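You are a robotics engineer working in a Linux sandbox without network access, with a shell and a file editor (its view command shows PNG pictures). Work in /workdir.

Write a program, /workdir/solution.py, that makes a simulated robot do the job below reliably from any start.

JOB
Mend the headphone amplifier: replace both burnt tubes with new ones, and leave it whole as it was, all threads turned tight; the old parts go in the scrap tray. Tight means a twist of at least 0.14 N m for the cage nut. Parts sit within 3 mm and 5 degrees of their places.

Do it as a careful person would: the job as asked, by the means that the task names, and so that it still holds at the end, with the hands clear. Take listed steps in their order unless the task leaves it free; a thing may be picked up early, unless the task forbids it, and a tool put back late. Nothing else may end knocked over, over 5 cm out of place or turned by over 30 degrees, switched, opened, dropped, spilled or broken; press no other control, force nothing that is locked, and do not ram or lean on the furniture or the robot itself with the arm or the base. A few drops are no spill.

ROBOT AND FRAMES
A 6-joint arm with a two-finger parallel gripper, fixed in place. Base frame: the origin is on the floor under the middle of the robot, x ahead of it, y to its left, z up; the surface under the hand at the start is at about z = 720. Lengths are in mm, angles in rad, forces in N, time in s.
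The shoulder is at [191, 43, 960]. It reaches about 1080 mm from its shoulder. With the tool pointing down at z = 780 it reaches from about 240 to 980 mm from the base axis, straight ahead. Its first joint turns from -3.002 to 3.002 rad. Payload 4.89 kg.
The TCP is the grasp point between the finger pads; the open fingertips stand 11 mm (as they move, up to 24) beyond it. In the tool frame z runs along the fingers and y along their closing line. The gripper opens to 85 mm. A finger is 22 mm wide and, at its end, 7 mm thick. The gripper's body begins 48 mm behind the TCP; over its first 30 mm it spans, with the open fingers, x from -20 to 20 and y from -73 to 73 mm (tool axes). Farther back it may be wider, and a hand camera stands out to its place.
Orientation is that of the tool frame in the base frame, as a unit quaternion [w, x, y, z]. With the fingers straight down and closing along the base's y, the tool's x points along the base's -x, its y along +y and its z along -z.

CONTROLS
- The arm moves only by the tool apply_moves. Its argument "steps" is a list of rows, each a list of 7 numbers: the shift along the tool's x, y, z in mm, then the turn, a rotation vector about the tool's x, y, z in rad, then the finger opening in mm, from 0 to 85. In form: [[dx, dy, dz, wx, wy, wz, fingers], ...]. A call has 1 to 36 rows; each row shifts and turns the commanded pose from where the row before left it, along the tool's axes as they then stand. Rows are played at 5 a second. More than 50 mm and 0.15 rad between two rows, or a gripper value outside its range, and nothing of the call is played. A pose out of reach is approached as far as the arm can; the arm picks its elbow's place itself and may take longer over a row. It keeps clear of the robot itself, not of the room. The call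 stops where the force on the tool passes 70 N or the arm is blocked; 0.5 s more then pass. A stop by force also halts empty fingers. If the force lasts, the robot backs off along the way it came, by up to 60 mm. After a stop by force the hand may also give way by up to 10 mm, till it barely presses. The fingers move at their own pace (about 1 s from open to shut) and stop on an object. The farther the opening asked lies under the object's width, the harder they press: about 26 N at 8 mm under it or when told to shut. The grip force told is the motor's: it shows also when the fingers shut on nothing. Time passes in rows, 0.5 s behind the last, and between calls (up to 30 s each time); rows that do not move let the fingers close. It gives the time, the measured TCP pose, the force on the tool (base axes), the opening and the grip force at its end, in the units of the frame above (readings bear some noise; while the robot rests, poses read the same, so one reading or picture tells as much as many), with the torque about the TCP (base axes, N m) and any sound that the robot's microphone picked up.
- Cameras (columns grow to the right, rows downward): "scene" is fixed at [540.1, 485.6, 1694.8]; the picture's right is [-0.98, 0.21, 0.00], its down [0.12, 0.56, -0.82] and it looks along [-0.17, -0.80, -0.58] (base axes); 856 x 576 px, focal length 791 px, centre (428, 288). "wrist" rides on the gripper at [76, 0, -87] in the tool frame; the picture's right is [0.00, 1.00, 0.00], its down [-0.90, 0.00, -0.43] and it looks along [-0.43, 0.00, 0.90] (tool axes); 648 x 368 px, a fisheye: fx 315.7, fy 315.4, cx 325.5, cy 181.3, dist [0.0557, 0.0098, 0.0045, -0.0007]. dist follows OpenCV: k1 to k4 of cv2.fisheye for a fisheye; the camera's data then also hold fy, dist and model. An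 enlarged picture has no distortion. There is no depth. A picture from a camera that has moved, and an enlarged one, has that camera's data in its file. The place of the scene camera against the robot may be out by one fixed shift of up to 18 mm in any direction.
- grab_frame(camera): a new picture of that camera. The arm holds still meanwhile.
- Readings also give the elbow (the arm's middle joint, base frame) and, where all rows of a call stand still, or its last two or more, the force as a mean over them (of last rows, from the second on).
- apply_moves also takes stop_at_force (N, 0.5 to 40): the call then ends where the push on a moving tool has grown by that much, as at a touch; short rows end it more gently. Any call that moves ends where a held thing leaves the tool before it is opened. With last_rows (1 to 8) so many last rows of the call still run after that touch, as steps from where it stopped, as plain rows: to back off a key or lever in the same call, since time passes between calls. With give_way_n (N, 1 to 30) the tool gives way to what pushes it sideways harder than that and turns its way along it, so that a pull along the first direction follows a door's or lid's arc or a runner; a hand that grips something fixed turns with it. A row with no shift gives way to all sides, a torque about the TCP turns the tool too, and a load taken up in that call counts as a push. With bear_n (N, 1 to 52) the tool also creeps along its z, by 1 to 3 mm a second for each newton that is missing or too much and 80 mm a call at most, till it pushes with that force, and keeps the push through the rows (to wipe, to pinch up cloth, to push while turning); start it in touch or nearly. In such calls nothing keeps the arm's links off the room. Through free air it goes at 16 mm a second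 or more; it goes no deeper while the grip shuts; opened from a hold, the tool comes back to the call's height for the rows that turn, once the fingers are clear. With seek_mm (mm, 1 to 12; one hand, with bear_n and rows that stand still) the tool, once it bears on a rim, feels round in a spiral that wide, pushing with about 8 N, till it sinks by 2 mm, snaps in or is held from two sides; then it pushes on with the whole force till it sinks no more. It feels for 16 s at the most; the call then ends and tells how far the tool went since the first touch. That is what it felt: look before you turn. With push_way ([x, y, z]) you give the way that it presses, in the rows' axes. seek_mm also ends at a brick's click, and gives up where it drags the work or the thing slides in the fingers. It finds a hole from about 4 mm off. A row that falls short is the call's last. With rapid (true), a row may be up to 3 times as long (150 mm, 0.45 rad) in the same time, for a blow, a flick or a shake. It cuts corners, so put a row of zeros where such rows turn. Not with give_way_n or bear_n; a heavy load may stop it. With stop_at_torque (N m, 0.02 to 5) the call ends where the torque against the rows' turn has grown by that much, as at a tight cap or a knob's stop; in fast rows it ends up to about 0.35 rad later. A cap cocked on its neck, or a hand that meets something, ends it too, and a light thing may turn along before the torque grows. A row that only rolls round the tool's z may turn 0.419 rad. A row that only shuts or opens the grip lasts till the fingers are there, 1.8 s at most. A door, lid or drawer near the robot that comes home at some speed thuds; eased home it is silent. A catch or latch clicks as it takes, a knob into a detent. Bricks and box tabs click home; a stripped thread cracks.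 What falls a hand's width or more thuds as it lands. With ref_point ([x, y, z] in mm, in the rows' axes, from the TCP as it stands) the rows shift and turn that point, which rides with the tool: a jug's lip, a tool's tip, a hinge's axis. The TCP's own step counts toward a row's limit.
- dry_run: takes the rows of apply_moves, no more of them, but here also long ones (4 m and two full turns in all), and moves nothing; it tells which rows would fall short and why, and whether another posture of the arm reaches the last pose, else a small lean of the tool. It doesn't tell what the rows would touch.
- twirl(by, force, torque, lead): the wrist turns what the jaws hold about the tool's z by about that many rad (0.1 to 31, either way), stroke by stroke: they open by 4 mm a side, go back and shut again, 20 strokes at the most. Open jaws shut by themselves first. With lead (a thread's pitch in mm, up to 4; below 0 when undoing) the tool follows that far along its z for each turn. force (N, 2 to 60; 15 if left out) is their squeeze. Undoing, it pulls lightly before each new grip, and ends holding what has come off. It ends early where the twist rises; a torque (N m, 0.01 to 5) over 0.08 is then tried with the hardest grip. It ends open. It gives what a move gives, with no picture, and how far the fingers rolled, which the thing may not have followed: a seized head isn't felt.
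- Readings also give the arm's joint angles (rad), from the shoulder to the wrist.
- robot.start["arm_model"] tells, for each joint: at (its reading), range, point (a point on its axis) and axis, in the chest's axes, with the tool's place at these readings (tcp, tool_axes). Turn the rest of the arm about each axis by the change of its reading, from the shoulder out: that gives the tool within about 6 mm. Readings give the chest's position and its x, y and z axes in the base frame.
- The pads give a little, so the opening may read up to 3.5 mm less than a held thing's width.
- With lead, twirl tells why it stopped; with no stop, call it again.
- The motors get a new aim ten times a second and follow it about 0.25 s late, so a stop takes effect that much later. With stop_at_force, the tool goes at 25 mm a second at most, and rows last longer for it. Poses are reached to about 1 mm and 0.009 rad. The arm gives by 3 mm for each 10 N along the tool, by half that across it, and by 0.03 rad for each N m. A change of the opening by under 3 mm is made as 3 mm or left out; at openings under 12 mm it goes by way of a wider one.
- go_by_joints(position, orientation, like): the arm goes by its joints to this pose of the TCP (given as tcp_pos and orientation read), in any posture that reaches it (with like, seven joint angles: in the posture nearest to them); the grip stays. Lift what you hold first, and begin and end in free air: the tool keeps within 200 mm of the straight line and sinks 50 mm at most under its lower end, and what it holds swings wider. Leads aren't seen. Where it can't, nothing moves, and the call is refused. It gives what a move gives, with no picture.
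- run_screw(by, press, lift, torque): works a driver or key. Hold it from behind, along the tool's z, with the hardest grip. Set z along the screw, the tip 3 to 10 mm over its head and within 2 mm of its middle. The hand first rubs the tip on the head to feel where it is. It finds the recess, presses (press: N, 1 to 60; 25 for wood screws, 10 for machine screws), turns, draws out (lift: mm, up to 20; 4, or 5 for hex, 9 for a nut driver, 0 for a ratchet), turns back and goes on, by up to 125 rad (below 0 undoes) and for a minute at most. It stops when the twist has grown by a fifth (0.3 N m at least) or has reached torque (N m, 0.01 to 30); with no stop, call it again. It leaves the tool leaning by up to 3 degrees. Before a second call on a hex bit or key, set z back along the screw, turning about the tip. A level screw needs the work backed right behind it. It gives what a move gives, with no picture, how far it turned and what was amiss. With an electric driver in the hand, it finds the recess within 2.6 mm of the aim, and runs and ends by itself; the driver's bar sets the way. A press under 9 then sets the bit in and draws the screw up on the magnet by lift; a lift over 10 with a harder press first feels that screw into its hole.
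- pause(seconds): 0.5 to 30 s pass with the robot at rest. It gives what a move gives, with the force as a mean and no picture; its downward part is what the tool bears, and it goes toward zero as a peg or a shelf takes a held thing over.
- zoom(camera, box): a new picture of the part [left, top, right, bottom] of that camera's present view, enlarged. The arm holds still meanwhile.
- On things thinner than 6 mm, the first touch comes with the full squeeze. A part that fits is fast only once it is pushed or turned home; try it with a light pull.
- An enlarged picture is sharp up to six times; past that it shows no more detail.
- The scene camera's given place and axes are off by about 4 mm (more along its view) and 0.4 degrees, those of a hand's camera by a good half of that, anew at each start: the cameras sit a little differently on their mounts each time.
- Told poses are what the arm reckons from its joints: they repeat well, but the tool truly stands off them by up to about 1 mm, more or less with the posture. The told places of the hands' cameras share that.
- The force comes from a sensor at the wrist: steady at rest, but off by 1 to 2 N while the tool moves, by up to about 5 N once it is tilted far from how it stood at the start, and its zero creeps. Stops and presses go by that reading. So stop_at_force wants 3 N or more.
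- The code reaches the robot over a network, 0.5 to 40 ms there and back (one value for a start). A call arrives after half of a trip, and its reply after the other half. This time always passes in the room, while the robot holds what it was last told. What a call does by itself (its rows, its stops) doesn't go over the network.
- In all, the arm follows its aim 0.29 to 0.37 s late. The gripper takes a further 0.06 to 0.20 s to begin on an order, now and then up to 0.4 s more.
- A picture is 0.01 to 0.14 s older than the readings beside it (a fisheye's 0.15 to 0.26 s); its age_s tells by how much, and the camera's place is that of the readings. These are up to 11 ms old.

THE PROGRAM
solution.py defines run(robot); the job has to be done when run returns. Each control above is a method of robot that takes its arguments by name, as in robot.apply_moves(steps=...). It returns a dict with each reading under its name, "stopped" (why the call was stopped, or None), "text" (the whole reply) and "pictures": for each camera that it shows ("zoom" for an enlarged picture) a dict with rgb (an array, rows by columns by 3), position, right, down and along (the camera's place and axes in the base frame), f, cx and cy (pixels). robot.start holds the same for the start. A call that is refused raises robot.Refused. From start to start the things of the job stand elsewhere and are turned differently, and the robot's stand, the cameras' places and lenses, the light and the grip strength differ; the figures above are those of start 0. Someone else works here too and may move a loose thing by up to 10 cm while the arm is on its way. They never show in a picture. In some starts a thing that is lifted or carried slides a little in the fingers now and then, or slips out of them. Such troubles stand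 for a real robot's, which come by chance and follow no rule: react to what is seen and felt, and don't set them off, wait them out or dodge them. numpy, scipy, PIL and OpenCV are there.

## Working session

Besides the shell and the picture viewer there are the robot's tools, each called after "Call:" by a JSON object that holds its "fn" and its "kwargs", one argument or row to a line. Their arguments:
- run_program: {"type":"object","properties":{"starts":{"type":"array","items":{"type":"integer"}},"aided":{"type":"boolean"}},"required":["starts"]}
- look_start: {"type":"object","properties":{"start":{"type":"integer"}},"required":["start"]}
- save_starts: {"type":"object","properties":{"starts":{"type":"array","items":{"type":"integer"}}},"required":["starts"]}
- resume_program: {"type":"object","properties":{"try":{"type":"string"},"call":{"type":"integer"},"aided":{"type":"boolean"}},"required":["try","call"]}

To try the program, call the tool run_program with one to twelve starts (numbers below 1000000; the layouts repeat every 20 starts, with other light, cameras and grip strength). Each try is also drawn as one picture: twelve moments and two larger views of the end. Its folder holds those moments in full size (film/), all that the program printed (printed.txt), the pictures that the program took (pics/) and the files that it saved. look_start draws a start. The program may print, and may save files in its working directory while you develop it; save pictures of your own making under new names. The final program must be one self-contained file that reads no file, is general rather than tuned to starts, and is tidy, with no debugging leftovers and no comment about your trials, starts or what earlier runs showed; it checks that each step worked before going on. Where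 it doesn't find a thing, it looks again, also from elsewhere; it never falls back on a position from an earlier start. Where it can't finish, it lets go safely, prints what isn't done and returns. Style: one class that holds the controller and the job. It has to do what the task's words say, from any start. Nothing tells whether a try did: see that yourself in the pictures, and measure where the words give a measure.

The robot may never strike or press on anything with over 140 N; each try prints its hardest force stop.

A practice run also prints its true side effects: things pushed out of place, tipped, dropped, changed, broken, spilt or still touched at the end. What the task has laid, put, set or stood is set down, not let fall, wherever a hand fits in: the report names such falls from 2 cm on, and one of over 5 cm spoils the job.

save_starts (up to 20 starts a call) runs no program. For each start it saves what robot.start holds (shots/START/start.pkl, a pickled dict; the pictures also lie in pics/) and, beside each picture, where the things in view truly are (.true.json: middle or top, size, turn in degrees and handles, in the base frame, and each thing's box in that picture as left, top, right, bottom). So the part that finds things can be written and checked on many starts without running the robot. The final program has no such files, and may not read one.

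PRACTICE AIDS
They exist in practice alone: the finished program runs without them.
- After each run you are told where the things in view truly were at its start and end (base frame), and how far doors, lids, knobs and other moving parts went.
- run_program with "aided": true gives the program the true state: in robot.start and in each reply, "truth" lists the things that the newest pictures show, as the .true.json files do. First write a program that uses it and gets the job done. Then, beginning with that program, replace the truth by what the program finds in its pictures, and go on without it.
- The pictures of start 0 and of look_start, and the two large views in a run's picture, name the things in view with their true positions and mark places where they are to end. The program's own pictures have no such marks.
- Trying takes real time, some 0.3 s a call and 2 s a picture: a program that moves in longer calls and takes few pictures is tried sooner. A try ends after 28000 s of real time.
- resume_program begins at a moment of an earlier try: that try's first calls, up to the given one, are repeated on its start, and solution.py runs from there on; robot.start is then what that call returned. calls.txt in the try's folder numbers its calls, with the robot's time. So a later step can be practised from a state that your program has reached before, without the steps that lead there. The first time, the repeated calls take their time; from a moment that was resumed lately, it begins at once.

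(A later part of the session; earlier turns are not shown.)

```bash
cd /workdir; sed -n 420,900p dev/main.py
```

```text
            corners = project(view, apply(place, points_in([(*grown, solid[6])], 15)))
            cv2.fillConvexPoly(clear, cv2.convexHull(np.clip(corners, -5000, 5000).astype(np.int32)), 0)
    return clear


def colour_match(view, form, place):
    """How well the shape's spots that are in sight have their colours."""
    points = apply(place, np.reshape([spot[:3] for spot in form.spots], (-1, 3)))
    pixels = project(view, points)
    seen = in_picture(view, pixels) & ~hidden(view.camera[:3, 3], points, [(form.solids, place, -2.0)] + view.bodies)
    if seen.sum() < 4:
        return 1.0
    tones = sample(view.tone, pixels[None])[0]
    return float(np.mean([likeness(tones[i], form.spots[i][3]) for i in np.flatnonzero(seen)]))


def colour_search(views, spots, centre, radius, yaws, taken=()):
    """The level pose within radius of a point, and off the taken places, where the spots' colours fit best."""
    size = max(np.hypot(x, y) for x, y, _, _ in spots)
    step = float(np.clip(size / 12, 2, 4))
    inner, pad = int(radius / step), int(size / step) + 2
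    axis = np.arange(-inner - pad, inner + pad + 1) * step
    xs, ys = np.meshgrid(centre[0] + axis, centre[1] + axis, indexing="ij")
    layers = {}
    for z, colour in {spot[2:] for spot in spots}:
        total, count = 0.004, 0.01
        for view in views:
            pixels = project(view, np.dstack([xs, ys, np.full(xs.shape, centre[2] + z)]))
            seen = sample(unhidden(view, view.bodies), pixels) > 0
            total, count = total + seen * likeness(sample(view.tone, pixels), colour), count + seen
        layers[z, colour] = cv2.GaussianBlur((total / count).astype(np.float32), (0, 0), 0.8)
    xs, ys = xs[pad:-pad, pad:-pad], ys[pad:-pad, pad:-pad]
    allowed = np.hypot(xs - centre[0], ys - centre[1]) <= radius
    for place in taken:
        allowed &= np.hypot(xs - place[0, 3], ys - place[1, 3]) > 14
    found = []
    for yaw in yaws:
        cells = np.rint(apply(level(yaw=yaw), [spot[:3] for spot in spots])[:, :2] / step).astype(int) + pad
        score = allowed * sum(layers[spot[2:]][i:i + len(xs), j:j + len(xs)] for spot, (i, j) in zip(spots, cells))
        best = np.unravel_index(score.argmax(), score.shape)
        found.append((score[best], xs[best], ys[best], centre[2], yaw))
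    return level(*max(found)[1:])


def visible_edges(view, form, place):
    """The shape's edge samples that a view shows, with their pixels, normals and pixels per mm."""
    eye = view.camera[:3, 3]
    edges = outline(form, apply(inverse(place), eye))
    points = apply(place, edges[:, :3])
    pixels = project(view, points)
    along = project(view, points + 0.1 * edges[:, 3:] @ place[:3, :3].T) - pixels
    scale = view.focal[0] / np.linalg.norm(points - eye, axis=1)
    keep = in_picture(view, pixels) & (np.linalg.norm(along, axis=1) > 0.025 * scale)
    keep &= ~hidden(eye, points, [(form.solids, place, -0.35)] + view.bodies)
    return edges[keep], pixels[keep], unit(along[keep])[:, ::-1] * [1, -1], scale[keep]


def edge_offsets(view, pixels, normals, reach):
    """For each sample the distance in pixels to the likeliest edge within reach along its normal, and its weight."""
    span = int(np.ceil(reach.max())) + 1
    steps = np.arange(-span, span + 1.0)
    probes = pixels[:, None] + steps[:, None] * normals[:, None]
    gx, gy = sample(view.gx, probes), sample(view.gy, probes)
    nx, ny = normals[:, None, :1], normals[:, None, 1:]
    across = np.sqrt(((gx * nx + gy * ny) ** 2).mean(-1))
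    along = np.sqrt(((gx * ny - gy * nx) ** 2).mean(-1))
    left, middle, right = across[:, :-2], across[:, 1:-1], across[:, 2:]
    strength = np.maximum(middle - 1.5 * along[:, 1:-1], 0) * ((middle >= left) & (middle > right))
    away = steps[1:-1] / reach[:, None]
    best = (np.sqrt(strength) * np.maximum(1.2 - away ** 2, 0)).argmax(1)
    pick = np.arange(len(best)), best
    curve = np.minimum(left[pick] - 2 * middle[pick] + right[pick], -1e-9)
    offset = steps[1:-1][best] + np.clip(0.5 * (left[pick] - right[pick]) / curve, -0.5, 0.5)
    return offset, np.clip(strength[pick] / 0.012 - 0.4, 0, 1) * (np.abs(offset) < 1.2 * reach)


def after_moves(place, points, moves):
    """Where points of a thing at a pose lie after each of the moves: shifts, then turns, in its frame."""
    turned = points @ Rotation.from_rotvec(moves[:, 3:]).as_matrix().transpose(0, 2, 1)
    return apply(place, turned + moves[:, None, :3])


def edge_judge(view, form, place, blur):
    """A function that tells of moves of a shape how well each lines it up with the view's edges."""
    edges, _, _, scale = visible_edges(view, form, place)
    if len(edges) < 10:
        return lambda moves: -np.linalg.norm(moves, axis=1) / 1000
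    edges = edges[::1 + len(edges) // (250 if blur < 2 else 80)]
    gx, gy = view.gx, view.gy
    power = (gx * gx + gy * gy).mean(-1) + 0.015 ** 2
    field = cv2.GaussianBlur(np.dstack([(gy * gy - gx * gx).mean(-1) / power, -2 * (gx * gy).mean(-1) / power]),
                             (0, 0), max(0.8, blur * np.median(scale)))

    def judge(moves):
        pixels, ahead = (project(view, after_moves(place, edges[:, :3] + step * edges[:, 3:], moves)) for step in (0, 1))
        along, grain = unit(ahead - pixels).T, sample(field, pixels).T
        return (grain[0] * (along[0] ** 2 - along[1] ** 2) + grain[1] * 2 * along[0] * along[1]).mean(0)
    return judge


def colour_judge(view, form, place):
    """A function that tells of moves of a shape how well each fits its colours, with other colours round it."""
    points, colours = np.array([spot[:3] for spot in form.spots], float), np.array([spot[3] for spot in form.spots])
    clear = unhidden(view, view.bodies)
    fields = {colour: cv2.GaussianBlur((likeness(view.tone, colour) - 0.3) * clear, (0, 0), 3)
              for colour in set(colours) - {"green"}}

    def judge(moves):
        pixels = project(view, after_moves(place, points, moves))
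        return (sum(sample(field, pixels[:, colours == colour]).mean(1) for colour, field in fields.items())
                - sample(fields[colours[0]], pixels[:, colours == "green"]).mean(1))
    return judge


def scan_edges(view, form, place, spans, step):
    """Of all moves within the spans, the one that lines the shape up best."""
    lever = np.linalg.norm(form.edges[:, :3], axis=1).max()
    counts = np.ceil(np.multiply(spans, [1, 1, 1, lever, lever, lever]) / step).astype(int)
    moves = np.array(list(itertools.product(*(np.linspace(-s, s, 2 * n + 1) for s, n in zip(spans, counts)))))
    judge = edge_judge(view, form, place, step / 2)
    best = moves[np.concatenate([judge(chunk) for chunk in np.array_split(moves, 1 + len(moves) // 300)]).argmax()]
    return place @ pose(best[:3], best[3:])


def evolve(judges, place, spans):
    """The pose within the spans round a given one that the judges like best, bred from many random moves."""
    def cost(moves):
        return -sum(judge(moves.T) for judge in judges)

    moves = np.random.default_rng(0).uniform(-1, 1, (8000, 6)) * spans
    first = moves[np.concatenate([cost(chunk.T) for chunk in np.split(moves, 40)]).argsort()[:150]]
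    best = differential_evolution(cost, np.outer(spans, SIDES), strategy="rand1bin", maxiter=120, tol=0.002, init=first,
                                  recombination=0.9, seed=0, polish=False, updating="deferred", vectorized=True).x
    return place @ pose(best[:3], best[3:])


def fit_edges(views, form, place, slack, start=None):
    """Refine a pose on edges, held to it by a prior of the given widths; also gives the share of edges found."""
    widths, nudges = np.maximum(slack, 1e-6), np.repeat([0.05, 0.0005], 3)
    first = np.eye(4) if start is None else inverse(place) @ start
    state = np.r_[first[:3, 3], turn_of(first)]

    def moved(values):
        return place @ pose(values[:3], values[3:])

    for reach in (1.6, 1.2, 0.8, 0.6, 0.45, 0.45):
        terms = []
        for view in views:
            edges, pixels, normals, scale = visible_edges(view, form, moved(state))
            if len(edges) >= 10:
                limit = np.maximum(reach * scale, 1.2 + reach)
                shifts = project(view, after_moves(place, edges[:, :3], state + np.diag(nudges))) - pixels
                terms.append((*edge_offsets(view, pixels, normals, limit), limit, (shifts * normals).sum(-1).T / nudges))
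        if not terms:
            return place, 0.0
        (offset, weight, limit, slope), change = map(np.concatenate, zip(*terms)), np.zeros(6)
        for _ in range(5):
            miss = np.abs(offset - slope @ change) / limit
            trust = weight * np.maximum(1 - miss ** 2, 0) ** 2 / (1 + (3 * miss) ** 2) / (0.7 * limit) ** 2
            change = np.linalg.solve((slope.T * trust) @ slope + np.diag(widths ** -2.0),
                                     (slope.T * trust) @ offset - state / widths ** 2)
        state += change
    return moved(state), float(np.mean(weight * (miss < 0.65)))


def measure(view, form, place, spans, step, slack=None):
    """A shape's pose near the given one, and the share of its edges that bear it out."""
    start = scan_edges(view, form, place, spans, step)
    return fit_edges([view], form, place, spans if slack is None else slack, start)


def tumbled(views, attitude, near, radius, bodies):
    """The share of edges found and the pose of a shape that fell near a pose and lies among bodies in an attitude."""
    form, roll, heights, tilts = attitude
    middle, rolled = np.mean([spot[2] for spot in form.spots]), pose(turn=(roll, 0, 0))
    form, axes = shifted(form, 0, 0, -middle), np.abs(rolled[:3, :3].T)
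    place = level(*near[:2, 3], TABLE + np.mean(heights), np.arctan2(near[1, 0], near[0, 0]))
    place = place @ level(y=-middle * np.sin(roll)) @ rolled
    for shifts, turning, blur in (([radius, radius, np.ptp(heights) / 2], [*tilts, 1.6], 5),
                                  ([30, 30, 30], [0.4, 0.15, 0.2], 2.5), ([15, 10, 10], [0.2, 0.08, 0.06], 1),
                                  ([4, 4, 4], [0.1, 0.04, 0.02], 0.6)):
        judges = [colour_judge(view, form, place) for view in views]
        judges += [edge_judge(among(view, bodies if blur < 2 else []), form, place, blur) for view in views]
        place = evolve(judges, place, np.r_[axes @ shifts, axes @ turning])
    place, share = fit_edges([among(view, bodies) for view in views], form, place, [3, 3, 3, 0.1, 0.03, 0.03])
    return share, place @ level(z=-middle)


def solve_mount(sightings, place):
    """The change of the camera's mount with which several views agree on a pose: change, pose and misfit in mm."""
    widths = np.array([6, 6, 0.3, 0.002, 0.002, 0.05, 3, 3, 3, 0.005, 0.005, 0.005])

    def misfit(state):
        moved, mount = place @ pose(state[:3], state[3:6]), pose(state[6:9], state[9:])
        return np.concatenate([((project(view, apply(moved, edges[:, :3]), view.camera @ mount) - pixels)
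                                * normals).sum(1) / scale for view, (edges, pixels, normals, scale) in sightings])

    best = least_squares(lambda state: np.r_[misfit(state), state / widths], np.zeros(12), x_scale=widths).x
    return pose(best[6:9], best[9:]), place @ pose(best[:3], best[3:6]), np.sqrt(np.mean(misfit(best) ** 2))


# ---------------------------------------------------------------- things

def thing(name, form, holder=None, local=None, **facts):
    """A thing at a pose in its holder's frame, or in the base frame if it stands by itself."""
    return SimpleNamespace(name=name, form=form, holder=holder, local=local, lost=False, **facts)


def where(item):
    return item.local if item.holder is None else where(item.holder) @ item.local


def height_of(form):
    return max(solid[5] for solid in form.solids)


# How each kind of part is handled. grip: the TCP over its foot; width and opening: of the jaws; turns: ways round
# to grip it; lift: the straight pull that frees it; touch: its height over the seat at first contact; push: N.
KINDS = {
    "cage nut": dict(form=NUT, grip=26, width=21, opening=32, turns=8, lift=20, touch=6, push=0, mate=STUD_TIP),
    "cage": dict(form=CAGE, grip=136, width=14, opening=36, turns=2, lift=130, touch=0, push=0, mate=None),
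    "cap": dict(form=CAP, grip=26, width=16, opening=30, turns=24, lift=28, touch=1, push=16, mate=PIN_TIP),
    "retainer": dict(form=RETAINER, grip=21, width=34, opening=48, turns=2, lift=32, touch=0, push=0, mate=None),
    "tube": dict(form=TUBE, grip=63, width=29, opening=44, turns=24, lift=30, touch=2, push=24, mate=SOCKET_RIM),
}
# Attitudes of a fallen part: its shape, its roll, the heights of its middle, and how far it may roll and pitch besides.
KINDS["cage"]["attitudes"] = [(CAGE, 0, (80, 190), (0.8, 0.6))] + [
    (CAGE_TOPPLED, s * np.pi / 2, (30, 70), (0.35, 0.15)) for s in SIDES]
KINDS["retainer"]["attitudes"] = [(RETAINER_TOPPLED, s * np.pi / 2, (0, 170), (0.9, 0.7)) for s in (0, -1, 1)]
# Grips for a part that lies askew: the pose of the fingertips, how wide the part is between them, and a cost.
KINDS["cage"]["holds"] = [(level(z=111.5), 14, 0)] + [
    (level(z=125, yaw=np.pi / 2) @ pose(turn=(0, s * lean, 0)) @ level(z=-6), 48, 200 + 800 * lean ** 2)
    for lean in (0.4, 0.75, 1.05, 1.3) for s in SIDES]
KINDS["retainer"]["holds"] = [
    (middle @ pose(turn=(roll, lean, 0)) @ level(z=-0.4 * width * abs(roll)), width, cost + 150 * abs(lean) + 2500 * abs(roll))
    for x in (-70, -52, -26, 0, 26, 52, 70) for lean in (-0.5, -0.25, 0, 0.25, 0.5) for roll in (-0.3, -0.15, 0, 0.15, 0.3)
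    for middle, width, cost in [(level(x, 0, 1.5), 34, 0)]
    + [(pose((x, s * 7, 4), (-s * np.pi / 2, 0, 0)), 8, 240) for s in SIDES]]
SEEK = [(0, 0), (0, 0)] + [tuple(p) for radius, n in ((1.1, 6), (2.2, 8)) for p in ring(radius, 0, count=n)[:, :2]]


class Mender:
    """The arm's controller, what it knows of the bench, and the job. A step that fails raises RuntimeError."""

    def __init__(self, robot):
        self.robot = robot
        self.hand, self.held, self.aim, self.snags = thing("hand", None), None, None, []
        self.read(robot.start)
        self.opening = self.grasp = min(self.gap, 85.0)
        self.green, self.mount = None, np.eye(4)
        self.lens = make_view(robot.start["pictures"]["wrist"], np.eye(4), 100.0)
        self.lens.camera = inverse(self.tool) @ self.lens.camera
        self.free, self.inland, self.elbow_room = np.zeros(CELLS, bool), np.zeros(CELLS), np.full(CELLS, 999.0)

        self.amplifier = thing("amplifier", joined(AMPLIFIER), turns=1)
        self.stand, self.tray = thing("tube stand", STAND, turns=2), thing("scrap tray", TRAY, turns=2)
        self.nuts = [self.part("cage nut", s * STUD, 157) for s in SIDES]
        self.cage, self.retainer = self.part("cage", 0, 47), self.part("retainer", 0, 124)
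        self.caps = [self.part("cap", s * PIN, 133) for s in SIDES]
        self.burnt = [self.part("tube", s * SOCKET, 47, "burnt tube") for s in SIDES]
        self.new = [self.part("tube", s * SOCKET, 47, "new tube") for s in SIDES]
        for tube, side in zip(self.new, SIDES):
            tube.holder, tube.local = self.stand, level(0, side * 33, 10)
        self.things = [self.amplifier, self.stand, self.tray, self.cage, self.retainer,
                       *self.nuts, *self.caps, *self.burnt, *self.new]

    def part(self, kind, x, z, name=None):
        return thing(name or kind, holder=self.amplifier, local=level(x, 0, z), seat=level(x, 0, z), **KINDS[kind])

    # ------------------------------------------------------------ moving

    @property
    def tool(self):
        return self.hand.local

    def read(self, reply):
        """Take in the readings. The aim, the pose last commanded, is drawn towards the measured pose."""
        w, x, y, z = reply["orientation"]
        self.hand.local = pose(reply["tcp_pos"], Rotation.from_quat([x, y, z, w]).as_rotvec())
        self.gap, self.roll, self.twist = reply["finger_gap"], reply["joint angles"][-1], reply["torque"][2]
        off = np.eye(4) if self.aim is None or reply["stopped"] else inverse(self.tool) @ self.aim
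        self.aim = self.tool @ pose(np.clip(off[:3, 3] / 2, -0.7, 0.7), np.clip(turn_of(off) / 2, -0.002, 0.002))

    def play(self, rows, **limits):
        """Play rows and make sure that what was held still is."""
        reply = self.robot.apply_moves(steps=np.array(rows, float).tolist(), **limits)
        for row in rows:
            self.aim = self.aim @ pose(row[:3], row[3:6])
        self.read(reply)
        if self.held and self.gap < self.grasp - 4.5:
            part, self.held = self.held, None
            part.holder, part.local, part.lost = None, where(part), True
            raise RuntimeError(f"the {part.name} slipped out of the fingers")
        return reply

    def row(self, down=0.0, roll=0.0):
        return [0, 0, down, 0, 0, roll, self.opening]

    def rolling(self, angle, lead=0.0, step=0.415):
        count = max(1, int(np.ceil(abs(angle) / step)))
        return [self.row(lead * angle / count / (2 * np.pi), angle / count)] * count

    def jaws(self, opening):
        self.opening = opening
        self.play([self.row()])

    def follow(self, poses, **limits):
        """Move through the poses; gives the reply of the last call."""
        for first in range(0, len(poses), 36):
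            chunk = poses[first:first + 36]
            steps = [inverse(a) @ b for a, b in zip([self.aim] + chunk, chunk)]
            reply = self.play([[*step[:3, 3], *turn_of(step), self.opening] for step in steps], **limits)
            if any(key.startswith("out of reach") for key in reply):
                self.aim = self.tool
                raise RuntimeError("a pose was out of reach")
            if reply["stopped"]:
                break
        return reply

    def go(self, *corners):
        """Move through free air by way of the corners and come to rest."""
        step = 40 if self.held else 47
        legs = [swing(a, b, step) for a, b in zip((self.aim, *corners), corners)]
        reply = self.follow(sum(legs, []) + [corners[-1]] * 2)
        if reply["stopped"]:
            raise RuntimeError("the arm was stopped on its way")

    def creep(self, target, force, step=5.0):
        """Move straight to a pose's place until the force has grown by so much; gives the reply if it did."""
        way = target[:3, 3] - self.aim[:3, 3]
        count = max(1, int(np.ceil(np.linalg.norm(way) / step - 0.01)))
        reply = self.follow([pose(way * (i + 1) / count) @ self.aim for i in range(count)], stop_at_force=force)
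        return reply if reply["stopped"] else None

    def feel(self, rise, force, step=2.0):
        """Creep straight up or down."""
        return self.creep(raised(self.aim, rise), force, step)

    def settle(self, target):
        """Go to a pose. The first joint's coarse steps leave a sideways miss, which a tilt of the wrist takes out."""
        self.go(target)
        side = level(yaw=posture(target).bearing)[:3, 1]
        for _ in range(2):
            miss = np.clip((target[:3, 3] - self.tool[:3, 3]) @ side, -2, 2)
            if abs(miss) < 0.3:
                return
            wrist = self.aim[:3, 3] - WRIST * self.aim[:3, 2]
            self.follow([pose(wrist, np.cross(side, UP) * miss / WRIST) @ pose(-wrist) @ self.aim])

    def bulk(self):
        """The corners of the hand and its load, in the tool frame."""
        load = [apply(self.held.local, points_in(self.held.form.solids, 100))] if self.held else []
        return np.vstack([points_in(gripper(0) + WRIST_AND_CAMERA, 100), *load])

    def above(self, tool, least=CLUTTER + 25):
        """The pose lifted, where need be, until the hand and its load clear everything on the bench."""
        top = max([least] + [where(item)[2, 3] + height_of(item.form) for item in self.known(self.held)])
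        return within_reach(raised(tool, max(0, top + 18 - apply(tool, self.bulk())[:, 2].min())))

    def cross(self, target):
        """Rise and go over to a place above the target, the higher if the way leads over unknown things."""
        bulk = self.bulk()
        way = np.array([apply(step, bulk) for step in swing(self.aim, target, 20) + [target]])
        least = TALL if on_map(self.elbow_room, way).min() < CELL else CLUTTER + 25
        self.go(self.above(self.aim, least), self.above(target, least))

    def strain(self, tool, opening, part):
        """The cost of a tool pose: nearness to other things, to the end of the reach and of the wrist's roll."""
        arm = posture(tool)
        points = np.vstack([apply(tool, points_in(gripper(opening) + WRIST_AND_CAMERA)),
                            *(joint + ring(45, -45, count=6)[:, :3] for joint in arm.joints)])
        gaps = [points[:, 2].min() - TABLE + 10]
        for item in self.known(part):
            if apart(where(item), tool) < 330 + WRIST * np.linalg.norm(arm.lean):
                local = apply(inverse(where(item)), points)
                gaps += [clearance(local, solid) for solid in item.form.solids]
        gaps.append(np.maximum(on_map(self.elbow_room, points), points[:, 2] - CLUTTER).min() / 2 + 4)
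        spare, lean = min(arm.spare, posture(raised(tool, 60)).spare), np.linalg.norm(arm.lean)
        return (3 * (np.maximum(16 - np.array(gaps), 0) ** 2).sum() + 3 * max(20 - spare, 0) ** 2
                + 1e5 * (abs(arm.roll) > ROLL - 0.4 * lean or abs(arm.bearing) > SWEEP or arm.spare < 0)
                + 12 * abs(arm.roll - self.roll) + 300 * lean)

    # ------------------------------------------------------------ seeing

    def known(self, *apart_from):
        """The things whose place is known."""
        def placed(item):
            return item.local is not None and (not item.lost if item.holder is None else placed(item.holder))
        return [item for item in self.things if placed(item) and not any(item is other for other in apart_from)]

    def family(self, item):
        return [item] + [other for other in self.things if other.holder is item]

    def assembly(self, item):
        """A thing's shape with all that sits on it."""
        return joined([item.form] + [shifted(part.form, *part.local[:3, 3]) for part in self.family(item)[1:]])

    def look(self, at=None, size=216):
        """A picture from the hand camera, enlarged round a point if one is given."""
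        if at is None:
            picture = self.robot.grab_frame(camera="wrist")["pictures"]["wrist"]
        else:
            middle = np.clip(project(self.lens, at, self.tool @ self.lens.camera), size / 2, self.lens.size - size / 2)
            box_ = np.r_[middle - size / 2, middle + size / 2].tolist()
            picture = self.robot.zoom(camera="wrist", box=box_)["pictures"]["zoom"]
        self.green = table_green(picture) if self.green is None else self.green
        view = make_view(picture, self.mount, 120.0 if self.green is None else self.green)
        view.hand = [(gripper(self.gap), self.tool, 0.8)]
        return view

    def hiding(self, view, *apart_from):
        """The view, told what hides things in it: the hand and all known things but these."""
        view.bodies = view.hand + [(item.form.solids, where(item), 0.8) for item in self.known(*apart_from)]
        return view

    def confirm(self, item, view, guess, span=7):
        """Fit a free-standing thing near a guess, and take that as its place if edges and colours bear it out."""
        form = self.assembly(item)
        self.hiding(view, *self.family(item))
        place, share = measure(view, form, guess, [span, span, 0, 0, 0, span / 120 * (item.turns < 3)], 1.5)
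        seen = share > 0.45 and colour_match(view, form, place) + max(share - 0.6, 0) > 0.6
        if seen and (item.local is None or shift_between(item.local, place) > 2):
            item.local = place
        return seen

    def search(self, item, views, centre, radius):
        """Search the views for a free-standing thing on the table."""
        if item.turns > 2:
            yaws = [0.0]
        elif item.local is None:
            yaws = turns(120)
        else:
            yaws = yaw_of(item.local) + np.linspace(-1.5, 1.5, 61)
        for view in views:
            view.bodies = view.hand + ([(self.held.form.solids, where(self.held), 2)] if self.held else [])
        taken = [where(other) for other in self.known(*self.family(item), self.held)]
        guess = colour_search(views, self.assembly(item).spots, (*centre, TABLE), radius, yaws, taken)
        nearest = sorted(views, key=lambda view: np.linalg.norm(project(view, guess[:3, 3]) - view.size * [0.5, 0.4]))
        return any(self.confirm(item, view, guess, 12) for view in nearest[:2])

    def find(self, item):
        """See where a free-standing thing is now, from here or else from higher up; gives the last view."""
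        view = self.look()
        if self.confirm(item, view, item.local):
            return view
        x, y = item.local[:2, 3] - BASE
        views = []
        for turn in (0, -0.25, 0.25):
            self.cross(outlook(np.arctan2(y, x) + turn, np.clip(np.hypot(x, y), 380, 720), 1130))
            views.append(self.look())
            if self.search(item, views, item.local[:2, 3], 130 + 50 * len(views)):
                return views[-1]
        raise RuntimeError(f"the {item.name} was not found")

    def chart(self, view):
        """Which cells of the table's map a view shows green, and which it shows covered by something unknown."""
        rows, columns = np.indices(CELLS)
        pixels = project(view, np.dstack([CORNER + CELL * np.dstack([columns, rows]), np.full(CELLS, TABLE)]))
        green = likeness(sample(view.tone, pixels), "green") > 0.3
        bodies = view.hand + [(item.form.solids, where(item), 9) for item in self.known()]
        other = ~green * sample(unhidden(view, bodies), pixels)
        return green & in_picture(view, pixels), cv2.morphologyEx(other, cv2.MORPH_OPEN, np.ones((3, 3))) > 0

    def survey(self):
        """Find amplifier, stand and tray from high above, and map the free table top."""
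        x, y = self.tool[:2, 3] - BASE
        bearing, views = np.arctan2(y, x), []
        self.go(within_reach(raised(self.aim, max(0, 1200 - self.aim[2, 3]))))
        for turn in (0, -0.7, 0.7, -1.4, 1.4):
            self.go(outlook(bearing + turn, 560, 1230))
            views.append(self.look())
            if self.search(self.amplifier, views[-1:], self.tool[:2, 3], 520):
                break
        else:
            raise RuntimeError("the amplifier was not found")
        x, y = self.amplifier.local[:2, 3] - BASE
        side = np.sign(self.tool[1, 3] - self.amplifier.local[1, 3]) or 1
        for turn in (0.45, 0, -0.45):
            self.go(outlook(np.arctan2(y, x) + side * turn, 640, 1230))
            views.append(self.look())
        for item in (self.amplifier, self.tray, self.stand):
```

```bash
cd /workdir; sed -n 900,1391p dev/main.py
```

```text
        for item in (self.amplifier, self.tray, self.stand):
            if not self.search(item, views, self.amplifier.local[:2, 3], 150 if item is self.amplifier else 650):
                raise RuntimeError(f"the {item.name} was not found")
        self.map_table(views)

    def map_table(self, views):
        """Note which cells of the table top are free, and how far each is from the edge and from unknown things."""
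        green, other = np.any([self.chart(view) for view in views], axis=0)
        _, labels, facts, _ = cv2.connectedComponentsWithStats(green.astype(np.uint8), connectivity=4)
        largest = np.argwhere(labels == 1 + facts[1:, cv2.CC_STAT_AREA].argmax())[:, ::-1].astype(np.int32)
        top = cv2.fillConvexPoly(np.zeros(CELLS, np.uint8), cv2.convexHull(largest), 1)
        clutter = cv2.morphologyEx(top * (other & ~green), cv2.MORPH_OPEN, np.ones((5, 5)))
        self.free = green & (top > 0)
        self.inland, self.elbow_room = depth_in(top), depth_in(1 - clutter)

    def calibrate(self):
        """Learn how the camera truly sits on the hand from three views of the closed amplifier."""
        form, sightings = self.assembly(self.amplifier), []
        for yaw in (np.pi / 2, np.pi, 0):
            self.cross(self.amplifier.local @ level(z=280, yaw=yaw) @ DOWN)
            view = self.hiding(self.look(apply(self.amplifier.local, (0, 10, 157)), 340), *self.family(self.amplifier))
            place, share = measure(view, form, self.amplifier.local, [10, 10, 4, 0, 0, 0.03], 1.6,
                                   [10, 10, 4, 0.01, 0.01, 0.03])
            if share < 0.5:
                self.find(self.amplifier)
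                raise RuntimeError("the amplifier was not where it had been seen")
            sightings.append((view, visible_edges(view, form, place)))
        change, place, misfit = solve_mount(sightings, self.amplifier.local)
        if misfit > 0.6:
            raise RuntimeError("the views of the amplifier do not agree")
        self.mount = self.mount @ change
        self.amplifier.local = level(*place[:2, 3], TABLE, yaw_of(place))

    def check_hold(self, view):
        """See how the held part lies between the fingers: it may have slid or tilted."""
        part = self.held
        view.bodies = view.hand
        middle = height_of(part.form) * 0.8
        form, place = shifted(part.form, 0, 0, -middle), where(part) @ level(z=middle)
        across = 4.9 if part.turns > 2 else 2.1
        start = scan_edges(view, form, raised(place, -2.8), [across, across, 7, 0, 0, 0], 0.7)
        place, share = fit_edges([view], form, place, [3, 3, 5, 0.01, 0.02, 0.01 * (part.turns < 3)], start)
        if share > 0.5:
            part.local = inverse(self.tool) @ place @ level(z=-middle)
        return share > 0.5

    def look_at(self, part, place):
        """An enlarged picture of a part at a pose and of what lies round it."""
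        return self.look(apply(place, 0.6 * height_of(part.form) * UP), 216 if part.turns > 2 else 350)

    def inspect(self, part):
        """From just above, see that a part is where it is thought to be, and note its exact place."""
        view = self.hiding(self.look_at(part, where(part)), part)
        place, share = measure(view, part.form, where(part), [4, 4, 0, 0, 0, 0.03 * (part.turns < 3)], 0.8)
        if share < 0.45:
            raise RuntimeError(f"the {part.name} is not where it should be")
        part.local = part.local @ inverse(where(part)) @ place

    def locate(self, part):
        """Look from four sides at where a part was lost, and see how it lies."""
        x, y = part.local[:2, 3]
        views = []
        for roll in np.array([2.3, 0.8, -0.8, -2.3]) * (np.sign(self.roll) or 1):
            yaw = posture(level(x, y, 1060) @ DOWN).bearing - roll
            self.cross(level(x, y, 1060, yaw) @ level(-60) @ DOWN)
            views.append(self.look(np.array([x, y, TABLE + 60]), 340))
            views[-1].bodies = views[-1].hand + [(TRAY.solids, self.tray.local, 2)]
        bodies, share, place = [(item.form.solids, where(item), -1) for item in self.known()], 0.0, None
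        for radius, attitude in itertools.product((90, 220), part.attitudes):
            if share < 0.7:
                share, place = max((share, place), tumbled(views, attitude, part.local, radius, bodies),
                                   key=lambda found: found[0])
        if share < 0.5:
            raise RuntimeError(f"the {part.name} was not found after it fell")
        return place @ pose((0, 0, 8), (np.pi, 0, 0)) if part is self.retainer and place[2, 2] < 0 else place

    # ------------------------------------------------------------ handling

    def approach(self, item, plan):
        """Go over the tool pose that a plan gives, and see from there that the thing it rests on has not moved."""
        for _ in range(4):
            before = item.local
            self.cross(plan())
            self.find(item)
            if shift_between(before, item.local) < 10:
                return
        raise RuntimeError(f"the {item.name} keeps moving")

    def best_grip(self, part):
        """The least awkward grip, as a tool pose in the part's frame. A leaning hand reaches farther with a tube."""
        place = where(part)
        height = max(part.grip, TABLE + 1.5 + finger_reach(part.width) - place[2, 3])
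        goal = self.tray if any(part is tube for tube in self.burnt) else self.amplifier
        spare = posture(raised(goal.local, 110) @ DOWN).spare
        options = []
        for lean in (0, -0.13, 0.13, -0.26, 0.26, -0.4, 0.4) if part.form is TUBE else (0,):
            for yaw in turns(part.turns):
                grip = level(z=height, yaw=yaw) @ pose(turn=(0, lean, 0)) @ DOWN
                short = max(40 - spare + WRIST * lean, 0)
                stuck = part.turns < 3 and abs(posture(self.amplifier.local @ grip).roll) > ROLL
                options.append((self.strain(place @ grip, part.opening, part) + short ** 2 + 1e4 * stuck, grip))
        return min(options, key=lambda option: option[0])[1]

    def reach_for(self, part):
        """Find a part and bring the open jaws round it."""
        self.opening = part.opening
        self.approach(part.holder or part, lambda: where(part) @ self.best_grip(part))
        grip = self.best_grip(part)
        hover = height_of(part.form) + 55 - grip[2, 3]
        self.go(self.above(where(part) @ grip), within_reach(raised(where(part) @ grip, hover)))
        self.inspect(part)
        target = where(part) @ grip
        self.settle(raised(target, height_of(part.form) + finger_reach(part.opening) + 8 - grip[2, 3]))
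        self.feel(target[2, 3] - self.aim[2, 3], 6, step=4)
        if self.tool[2, 3] - target[2, 3] > 3:
            raise RuntimeError(f"the fingers met something over the {part.name}")

    def shut_on(self, part):
        """Shut the jaws on a part, and on two flats if it is a nut."""
        self.jaws(0)
        if abs(self.gap - part.width) > 3:
            raise RuntimeError(f"the jaws did not shut on the {part.name}")
        askew, way = FACE / 2 - np.arccos(min(self.gap / CORNERS, 1)), -np.sign(self.roll) or 1
        for turn in (askew, FACE - 2 * askew):
            if part.form is NUT and self.gap > FLATS + 0.7 and turn > 0.05:
                self.jaws(part.opening)
                self.play(self.rolling(way * turn) + [self.row()] * 2)
                self.jaws(0)

    def pick(self, part):
        """Take a part off the amplifier, out of the stand or up from the table."""
        self.reach_for(part)
        place, lift = where(part), 15 if part.holder is None else part.lift
        if part.form is NUT and part.holder is self.amplifier:
            self.unscrew(part)
            place[2, 3] = self.tool[2, 3] - part.grip
        else:
            self.shut_on(part)
        if part.turns > 2:
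            place = level(*place[:3, 3], posture(self.tool).yaw)
        self.take_up(part, place, lift)

    def take_up(self, part, place, lift):
        """Lift the part that the jaws have shut on at a place."""
        part.holder, part.local = self.hand, inverse(self.tool) @ place
        self.held, self.grasp = part, self.gap
        if self.feel(lift, 30, step=4):
            raise RuntimeError(f"the {part.name} does not come free")

    def let_go(self, holder, place):
        """Leave the held part, which rests at a place on a holder or on the table, and draw the hand back."""
        part, self.held = self.held, None
        part.holder, part.local = holder, place if holder is None else inverse(where(holder)) @ place
        self.withdraw(part)

    def withdraw(self, part):
        """Open the jaws and draw the hand back from a part."""
        self.jaws(self.gap + PLAY)
        back = where(part)[2, 3] + height_of(part.form) + 58 - self.aim[2, 3]
        self.go(within_reach(self.aim @ level(z=-back)))

    def best_place(self, options):
        """Of (cost, pose) options for the held part, the pose that suits the hand best."""
        part = self.held
        return min(options, key=lambda o: o[0] + self.strain(o[1] @ inverse(part.local), self.gap + PLAY, part))[1]

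    def berths(self, part, rest, others):
        """For each way round, the best place on the free table top for a part, with its cost."""
        blocked = (~self.free | (self.elbow_room < 30)).astype(np.uint8)
        for item, place in others:
            corners = (apply(place, points_in(item.form.solids, 100))[:, :2] - CORNER) / CELL
            hull = cv2.convexHull(np.rint(corners).astype(np.int32))
            margin = 60 if item is self.cage else 10 if item.turns > 2 and part.turns > 2 else 30
            cv2.fillConvexPoly(blocked, hull, 1)
            cv2.polylines(blocked, [hull], True, 1, int(2 * margin / CELL))
        room = depth_in(1 - blocked) - depth_in(blocked)
        spots = CORNER + 2 * CELL * np.argwhere(room[::2, ::2] > 10)[:, ::-1]
        radius, large = np.linalg.norm(spots - BASE, axis=1), part.turns < 3
        bearing = np.arctan2(*(spots - BASE).T[::-1]) - WRIST_SIDE / np.maximum(radius, 300)
        cost = (np.linalg.norm(spots - self.amplifier.local[:2, 3], axis=1) / 4
                + 10 * np.maximum(np.maximum(400 - radius, radius - 790), 0)
                + 10 * np.maximum(radius * (np.abs(bearing) - SWEEP) + 110, 0)
                + 5 * np.maximum(60 + 70 * large - on_map(self.inland, spots), 0))
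        points = apply(rest, points_in(part.form.solids, 25))
        foot, rest = np.unique(points * [1, 1, 0], axis=0), raised(rest, -points[:, 2].min())
        options = []
        for yaw in turns(24):
            least = on_map(room, spots[:, None] + apply(level(yaw=yaw), foot)[:, :2]).min(1)
            total = (cost + 2 * large * np.maximum(80 - least, 0) + 0.5 * np.maximum(35 - least, 0) ** 2
                     + 20 * np.maximum(-least, 0) ** 2)
            options.append((total.min(), level(*spots[total.argmin()], TABLE, yaw) @ rest))
        return options

    def parking(self):
        """A place on the table for the held part that leaves room for the hand and for the larger parts to come."""
        part = self.held
        others = [(item, where(item)) for item in self.known(part)]
        for larger in itertools.takewhile(lambda item: item is not part, (self.cage, self.retainer)):
            if larger.holder is self.amplifier:
                others.append((larger, min(self.berths(larger, np.eye(4), others), key=lambda option: option[0])[1]))
        lean = posture(inverse(part.local)).lean
        rest = pose(turn=-unit(lean) * max(np.linalg.norm(lean) - (LEAN if part is self.cage else 0.8), 0))
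        return self.best_place(self.berths(part, rest, others))

    def set_down(self, holder, place):
        """Lower the held part until it stands at a place, and let it go."""
        part = self.held
        target = place @ inverse(part.local)
        self.go(self.above(target), within_reach(raised(target, 90)))
        if self.creep(raised(target, 22), 8):
            raise RuntimeError(f"the {part.name} met something on its way down")
        touched = self.feel(-42, 4)
        if not touched or where(part)[2, 3] - place[2, 3] > 13:
            raise RuntimeError(f"the {part.name} did not come to stand")
        self.let_go(holder, level(*where(part)[:2, 3], place[2, 3], yaw_of(place)))

    def park(self):
        """Stand the held part on the table, having seen from above that its place is free."""
        place = self.parking()
        for _ in range(3):
            self.cross(place @ inverse(self.held.local))
            view = self.look()
            rows, columns = np.indices(CELLS)
            near = np.hypot(*(CORNER + CELL * np.dstack([columns, rows]) - place[:2, 3]).transpose(2, 0, 1)) < 170
            self.free &= ~(self.chart(view)[1] & near)
            before, place = place, self.parking()
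            if apart(before, place) < 40:
                break
        self.set_down(None, place)

    def scrap(self):
        """Stand the held tube in the scrap tray."""
        def plan():
            options = [(abs(abs(y) - 35) + abs(x) + 3000 * any(
                apart(level(x, y), other.local) < 45 for other in self.family(self.tray)[1:]),
                self.tray.local @ level(x, y, 4, yaw)) for x in (-18, 0, 18) for y in (-50, -35, 0, 35, 50)
                for yaw in turns(12)]
            return self.best_place(options) @ inverse(self.held.local)

        self.approach(self.tray, plan)
        self.set_down(self.tray, plan() @ self.held.local)

    def mount_part(self):
        """Put the held part on its seat in the amplifier. Where it lands beside it, look again and try round it."""
        part, amplifier = self.held, self.amplifier
        ways = 1 if part.turns < 3 else 24
        places = [amplifier.local @ part.seat @ level(yaw=yaw) for yaw in turns(ways)]
        wound_back = [200 * posture(place @ inverse(part.local)).roll * (part.form is NUT) for place in places]
        seat = inverse(amplifier.local) @ self.best_place(zip(wound_back, places))

        def target():
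            return amplifier.local @ seat @ inverse(part.local)

        self.approach(amplifier, target)
        if part is self.cage:
            self.aim_at(part)
            self.settle(self.above(target()))
            if self.feel(target()[2, 3] + 36 - self.aim[2, 3], 8, step=5):
                raise RuntimeError("the cage met something on its way down")
        for offset in SEEK:
            self.go(raised(target(), 50 if part.form is TUBE else 36))
            self.aim_at(part)
            self.settle(raised(pose((*offset, 0)) @ target(), 24))
            if self.lower_onto(part, seat):
                return
            self.feel(target()[2, 3] + 24 - self.aim[2, 3], 20, step=4)
        raise RuntimeError(f"the {part.name} does not go on")

    def aim_at(self, part):
        """Measure the held part and the amplifier under it in one picture."""
        amplifier = self.amplifier
        view = self.look_at(part, raised(where(part), -10))
        self.check_hold(view)
        self.hiding(view, *self.family(amplifier))
        place, share = measure(view, self.assembly(amplifier), amplifier.local, [3, 3, 0, 0, 0, 0], 0.8,
                               [1, 1, 0, 0, 0, 0.002])
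        if share < 0.3:
            raise RuntimeError("the amplifier is not where it should be")
        if part.mate:
            mate = shifted(part.mate, part.seat[0, 3], 0, 0)
            closer, share = measure(self.hiding(view, amplifier), mate, place, [1.2, 1.2, 0, 0, 0, 0], 0.4)
            place = closer if share > 0.5 else place
        amplifier.local = place

    def lower_onto(self, part, seat):
        """Lower the held part onto its seat, make it fast and let it go; tells whether it went home."""
        place = self.amplifier.local @ seat

        def height():
            return where(part)[2, 3] - place[2, 3]

        self.feel(-height() - 4, 4)
        if height() > part.touch + 2.5:
            self.feel(-height() - 4, 8)
        if height() > part.touch + 2.5:
            self.check_hold(self.look_at(part, where(part)))
        if height() > part.touch + 3.5:
            return False
        if part.form is NUT:
            return self.screw_on(part)
        if part.push and not self.press_home(part):
            return False
        self.let_go(self.amplifier, self.amplifier.local @ part.seat)
        return True

    def press_home(self, part):
        """Push until the part snaps in, or holds against a light pull."""
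        for force in (part.push, part.push + 9):
            reply = self.feel(-force / 2 - 6, force, step=1.5)
            if reply and "snap" in str(reply.get("heard")) or self.feel(4, 3, step=1):
                return True
            self.feel(-8, 4)
        return False

    def recover(self, part):
        """Find a lost part; if it lies askew, on something or hemmed in, set it on the open table and look again."""
        if part.turns > 2:
            part.local = level(*part.local[:2, 3], TABLE)
            self.find(part)
            return
        for _ in range(5):
            if self.held:
                self.park()
            part.local = self.locate(part)
            corners = apply(part.local, points_in(part.form.solids[:1], 300))[::2]
            if np.abs(corners[:, 2] - TABLE).max() < 3:
                part.local = level(*part.local[:2, 3], TABLE, yaw_of(part.local))
                if self.strain(part.local @ self.best_grip(part), part.opening, part) < 700:
                    return
            self.rescue(part)
        raise RuntimeError(f"the {part.name} could not be set straight")

    def best_hold(self, part):
        """The least awkward grip on a part that lies askew: its cost, the tool's pose and the jaws' opening."""
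        options = []
        for (tips, width, cost), yaw in itertools.product(part.holds, turns(2)):
            tool = part.local @ tips @ level(z=finger_reach(width), yaw=yaw) @ DOWN
            if np.linalg.norm(posture(tool).lean) < 0.9:
                cost += sum(self.strain(tool @ level(z=-back), width + 9, part) for back in (0, 25))
                cost += sum(2000 for snag in self.snags if apart(snag, tool) < 8 and snag[:3, 2] @ tool[:3, 2] > 0.98)
                options.append((cost, tool, width + 9))
        if not options:
            raise RuntimeError(f"the {part.name} lies so that it cannot be gripped")
        return min(options, key=lambda option: option[0])

    def rescue(self, part):
        """Take up a part however it lies. The burnt tubes go first if they hem it in."""
        cost, target, self.opening = self.best_hold(part)
        if part is self.retainer and cost > 2000 and self.burnt[-1].holder is self.amplifier and (
                part.local[2, 3] < TABLE + 85):
            for tube in self.burnt:
                self.move(tube, self.scrap)
            return
        self.cross(target @ level(z=-70))
        self.go(within_reach(target @ level(z=-70)))
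        if not self.creep(target @ level(z=-25), 6):
            self.creep(target, 6, step=3)
        width = self.opening - 9
        if np.linalg.norm(self.tool[:3, 3] - target[:3, 3]) < 7:
            self.jaws(0)
        if abs(self.gap - width) > 3:
            self.snags.append(target)
            raise RuntimeError(f"the jaws did not get hold of the {part.name}")
        self.take_up(part, part.local, 100)

    # ------------------------------------------------------------ threads

    def regrip(self, nut, way, height):
        """Open the jaws, roll back by whole flats, centre them at a height over the nut's seat and shut them."""
        self.jaws(nut.opening - 2)
        self.play(self.rolling(-way * FACE * ((ROLL + way * self.roll) // FACE)) + [self.row()])
        miss = apply(inverse(self.tool), where(nut)[:3, 3] + (nut.grip + height) * UP)
        if np.linalg.norm(miss) > 0.9:
            self.play([[*miss, 0, 0, 0, self.opening]])
        self.shut_on(nut)

    def unscrew(self, nut):
        """Turn the nut off stroke by stroke, until a light pull lifts it."""
        height = 0.0
        for _ in range(13):
            self.regrip(nut, -1, height)
            stroke = ROLL + self.roll
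            self.play(self.rolling(-stroke, PITCH))
            height += PITCH * stroke / (2 * np.pi)
            if not self.feel(6, 4, step=1):
                return
        raise RuntimeError("the cage nut does not come off")

    def screw_on(self, nut):
        """Start the nut on its stud and turn it tight; tells whether the thread caught."""
        self.play(self.rolling(ROLL - self.roll, PITCH, 0.3), bear_n=4)
        caught = self.feel(5, 3.5, step=1)
        if not caught:
            self.feel(10, 10)
            return False
        self.held, nut.holder, nut.local = None, self.amplifier, nut.seat
        self.tighten(nut)
        self.withdraw(nut)
        return True

    def tighten(self, nut):
        """Run the nut down in long strokes, then turn it in short steps until the twist shows it tight."""
        height, zeros, twists, snug = nut.touch - PITCH, [], [0.0], 0
        for _ in range(60):
            if not zeros or self.roll > ROLL - 0.15:
                self.regrip(nut, 1, height)
                height = max(height - PITCH * (ROLL - self.roll) / (2 * np.pi), 0)
                zeros.append(self.twist)
            if snug:
                self.play(self.rolling(0.07) + [self.row()] * 2)
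                twists.append(self.twist - np.median(zeros))
                if twists[-1] > TWIST or np.greater(twists, ENOUGH).sum() >= 3:
                    return
                snug = 4 if twists[-1] > 0.06 else snug - 1
            else:
                stopped = self.play(self.rolling(ROLL - self.roll, PITCH), stop_at_torque=0.08)["stopped"]
                snug = 4 if stopped or self.twist - np.median(zeros) > 0.06 else 0
        raise RuntimeError("the cage nut does not come tight")

    # ------------------------------------------------------------ the job

    def persist(self, step, tries=4):
        """Do a step; after a mishap, get the hand clear and do it again."""
        for attempt in range(tries):
            try:
                if attempt:
                    self.draw_back()
                return step()
            except RuntimeError:
                if attempt == tries - 1:
                    raise

    def draw_back(self):
        """Ease the hand out of wherever it is."""
        if not self.held:
            self.jaws(min(max(self.gap + 12, 32), 85))
        rise = min(self.above(self.aim)[2, 3] - self.aim[2, 3] + 2, 130)
        self.creep(within_reach(self.aim @ level(z=-rise)), 30)

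    def move(self, part, put):
        """Take a part from wherever it is, put it somewhere and see that it is there."""
        def step():
            try:
                if part.lost:
                    self.recover(part)
                    part.lost = False
                if self.held is not part:
                    self.pick(part)
                put()
                if part.holder is not self.tray:
                    self.inspect(part)
            except RuntimeError:
                if part.turns < 3 and self.held is not part:
                    part.holder, part.local, part.lost = None, where(part), True
                raise
        if part.holder is not self.tray:
            self.persist(step, 8)

    def mend(self):
        steps = ([("take off a cage nut", nut, self.park) for nut in self.nuts]
                 + [("take off the cage", self.cage, self.park)]
                 + [("take off a cap", cap, self.park) for cap in self.caps]
                 + [("take off the retainer", self.retainer, self.park)]
                 + [("scrap a burnt tube", tube, self.scrap) for tube in self.burnt]
                 + [("fit a new tube", tube, self.mount_part) for tube in self.new]
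                 + [("refit the retainer", self.retainer, self.mount_part)]
                 + [("refit a cap", cap, self.mount_part) for cap in self.caps]
                 + [("refit the cage", self.cage, self.mount_part)]
                 + [("tighten a cage nut", nut, self.mount_part) for nut in self.nuts])
        try:
            self.persist(self.survey, 2)
            self.persist(self.calibrate)
            while steps:
                self.move(*steps[0][1:])
                steps.pop(0)
        except (RuntimeError, self.robot.Refused) as mishap:
            print(f"Stopped: {mishap}. Not done: {', '.join(step[0] for step in steps)}.")
        self.retire()

    def retire(self):
        """Put down what is still held and take the hand away."""
        try:
            self.draw_back()
            if self.held:
                self.persist(self.park)
            self.go(within_reach(raised(self.above(self.aim), 100)))
        except (RuntimeError, self.robot.Refused) as mishap:
            print(f"The hand could not be cleared: {mishap}.")


def run(robot):
    Mender(robot).mend()
```

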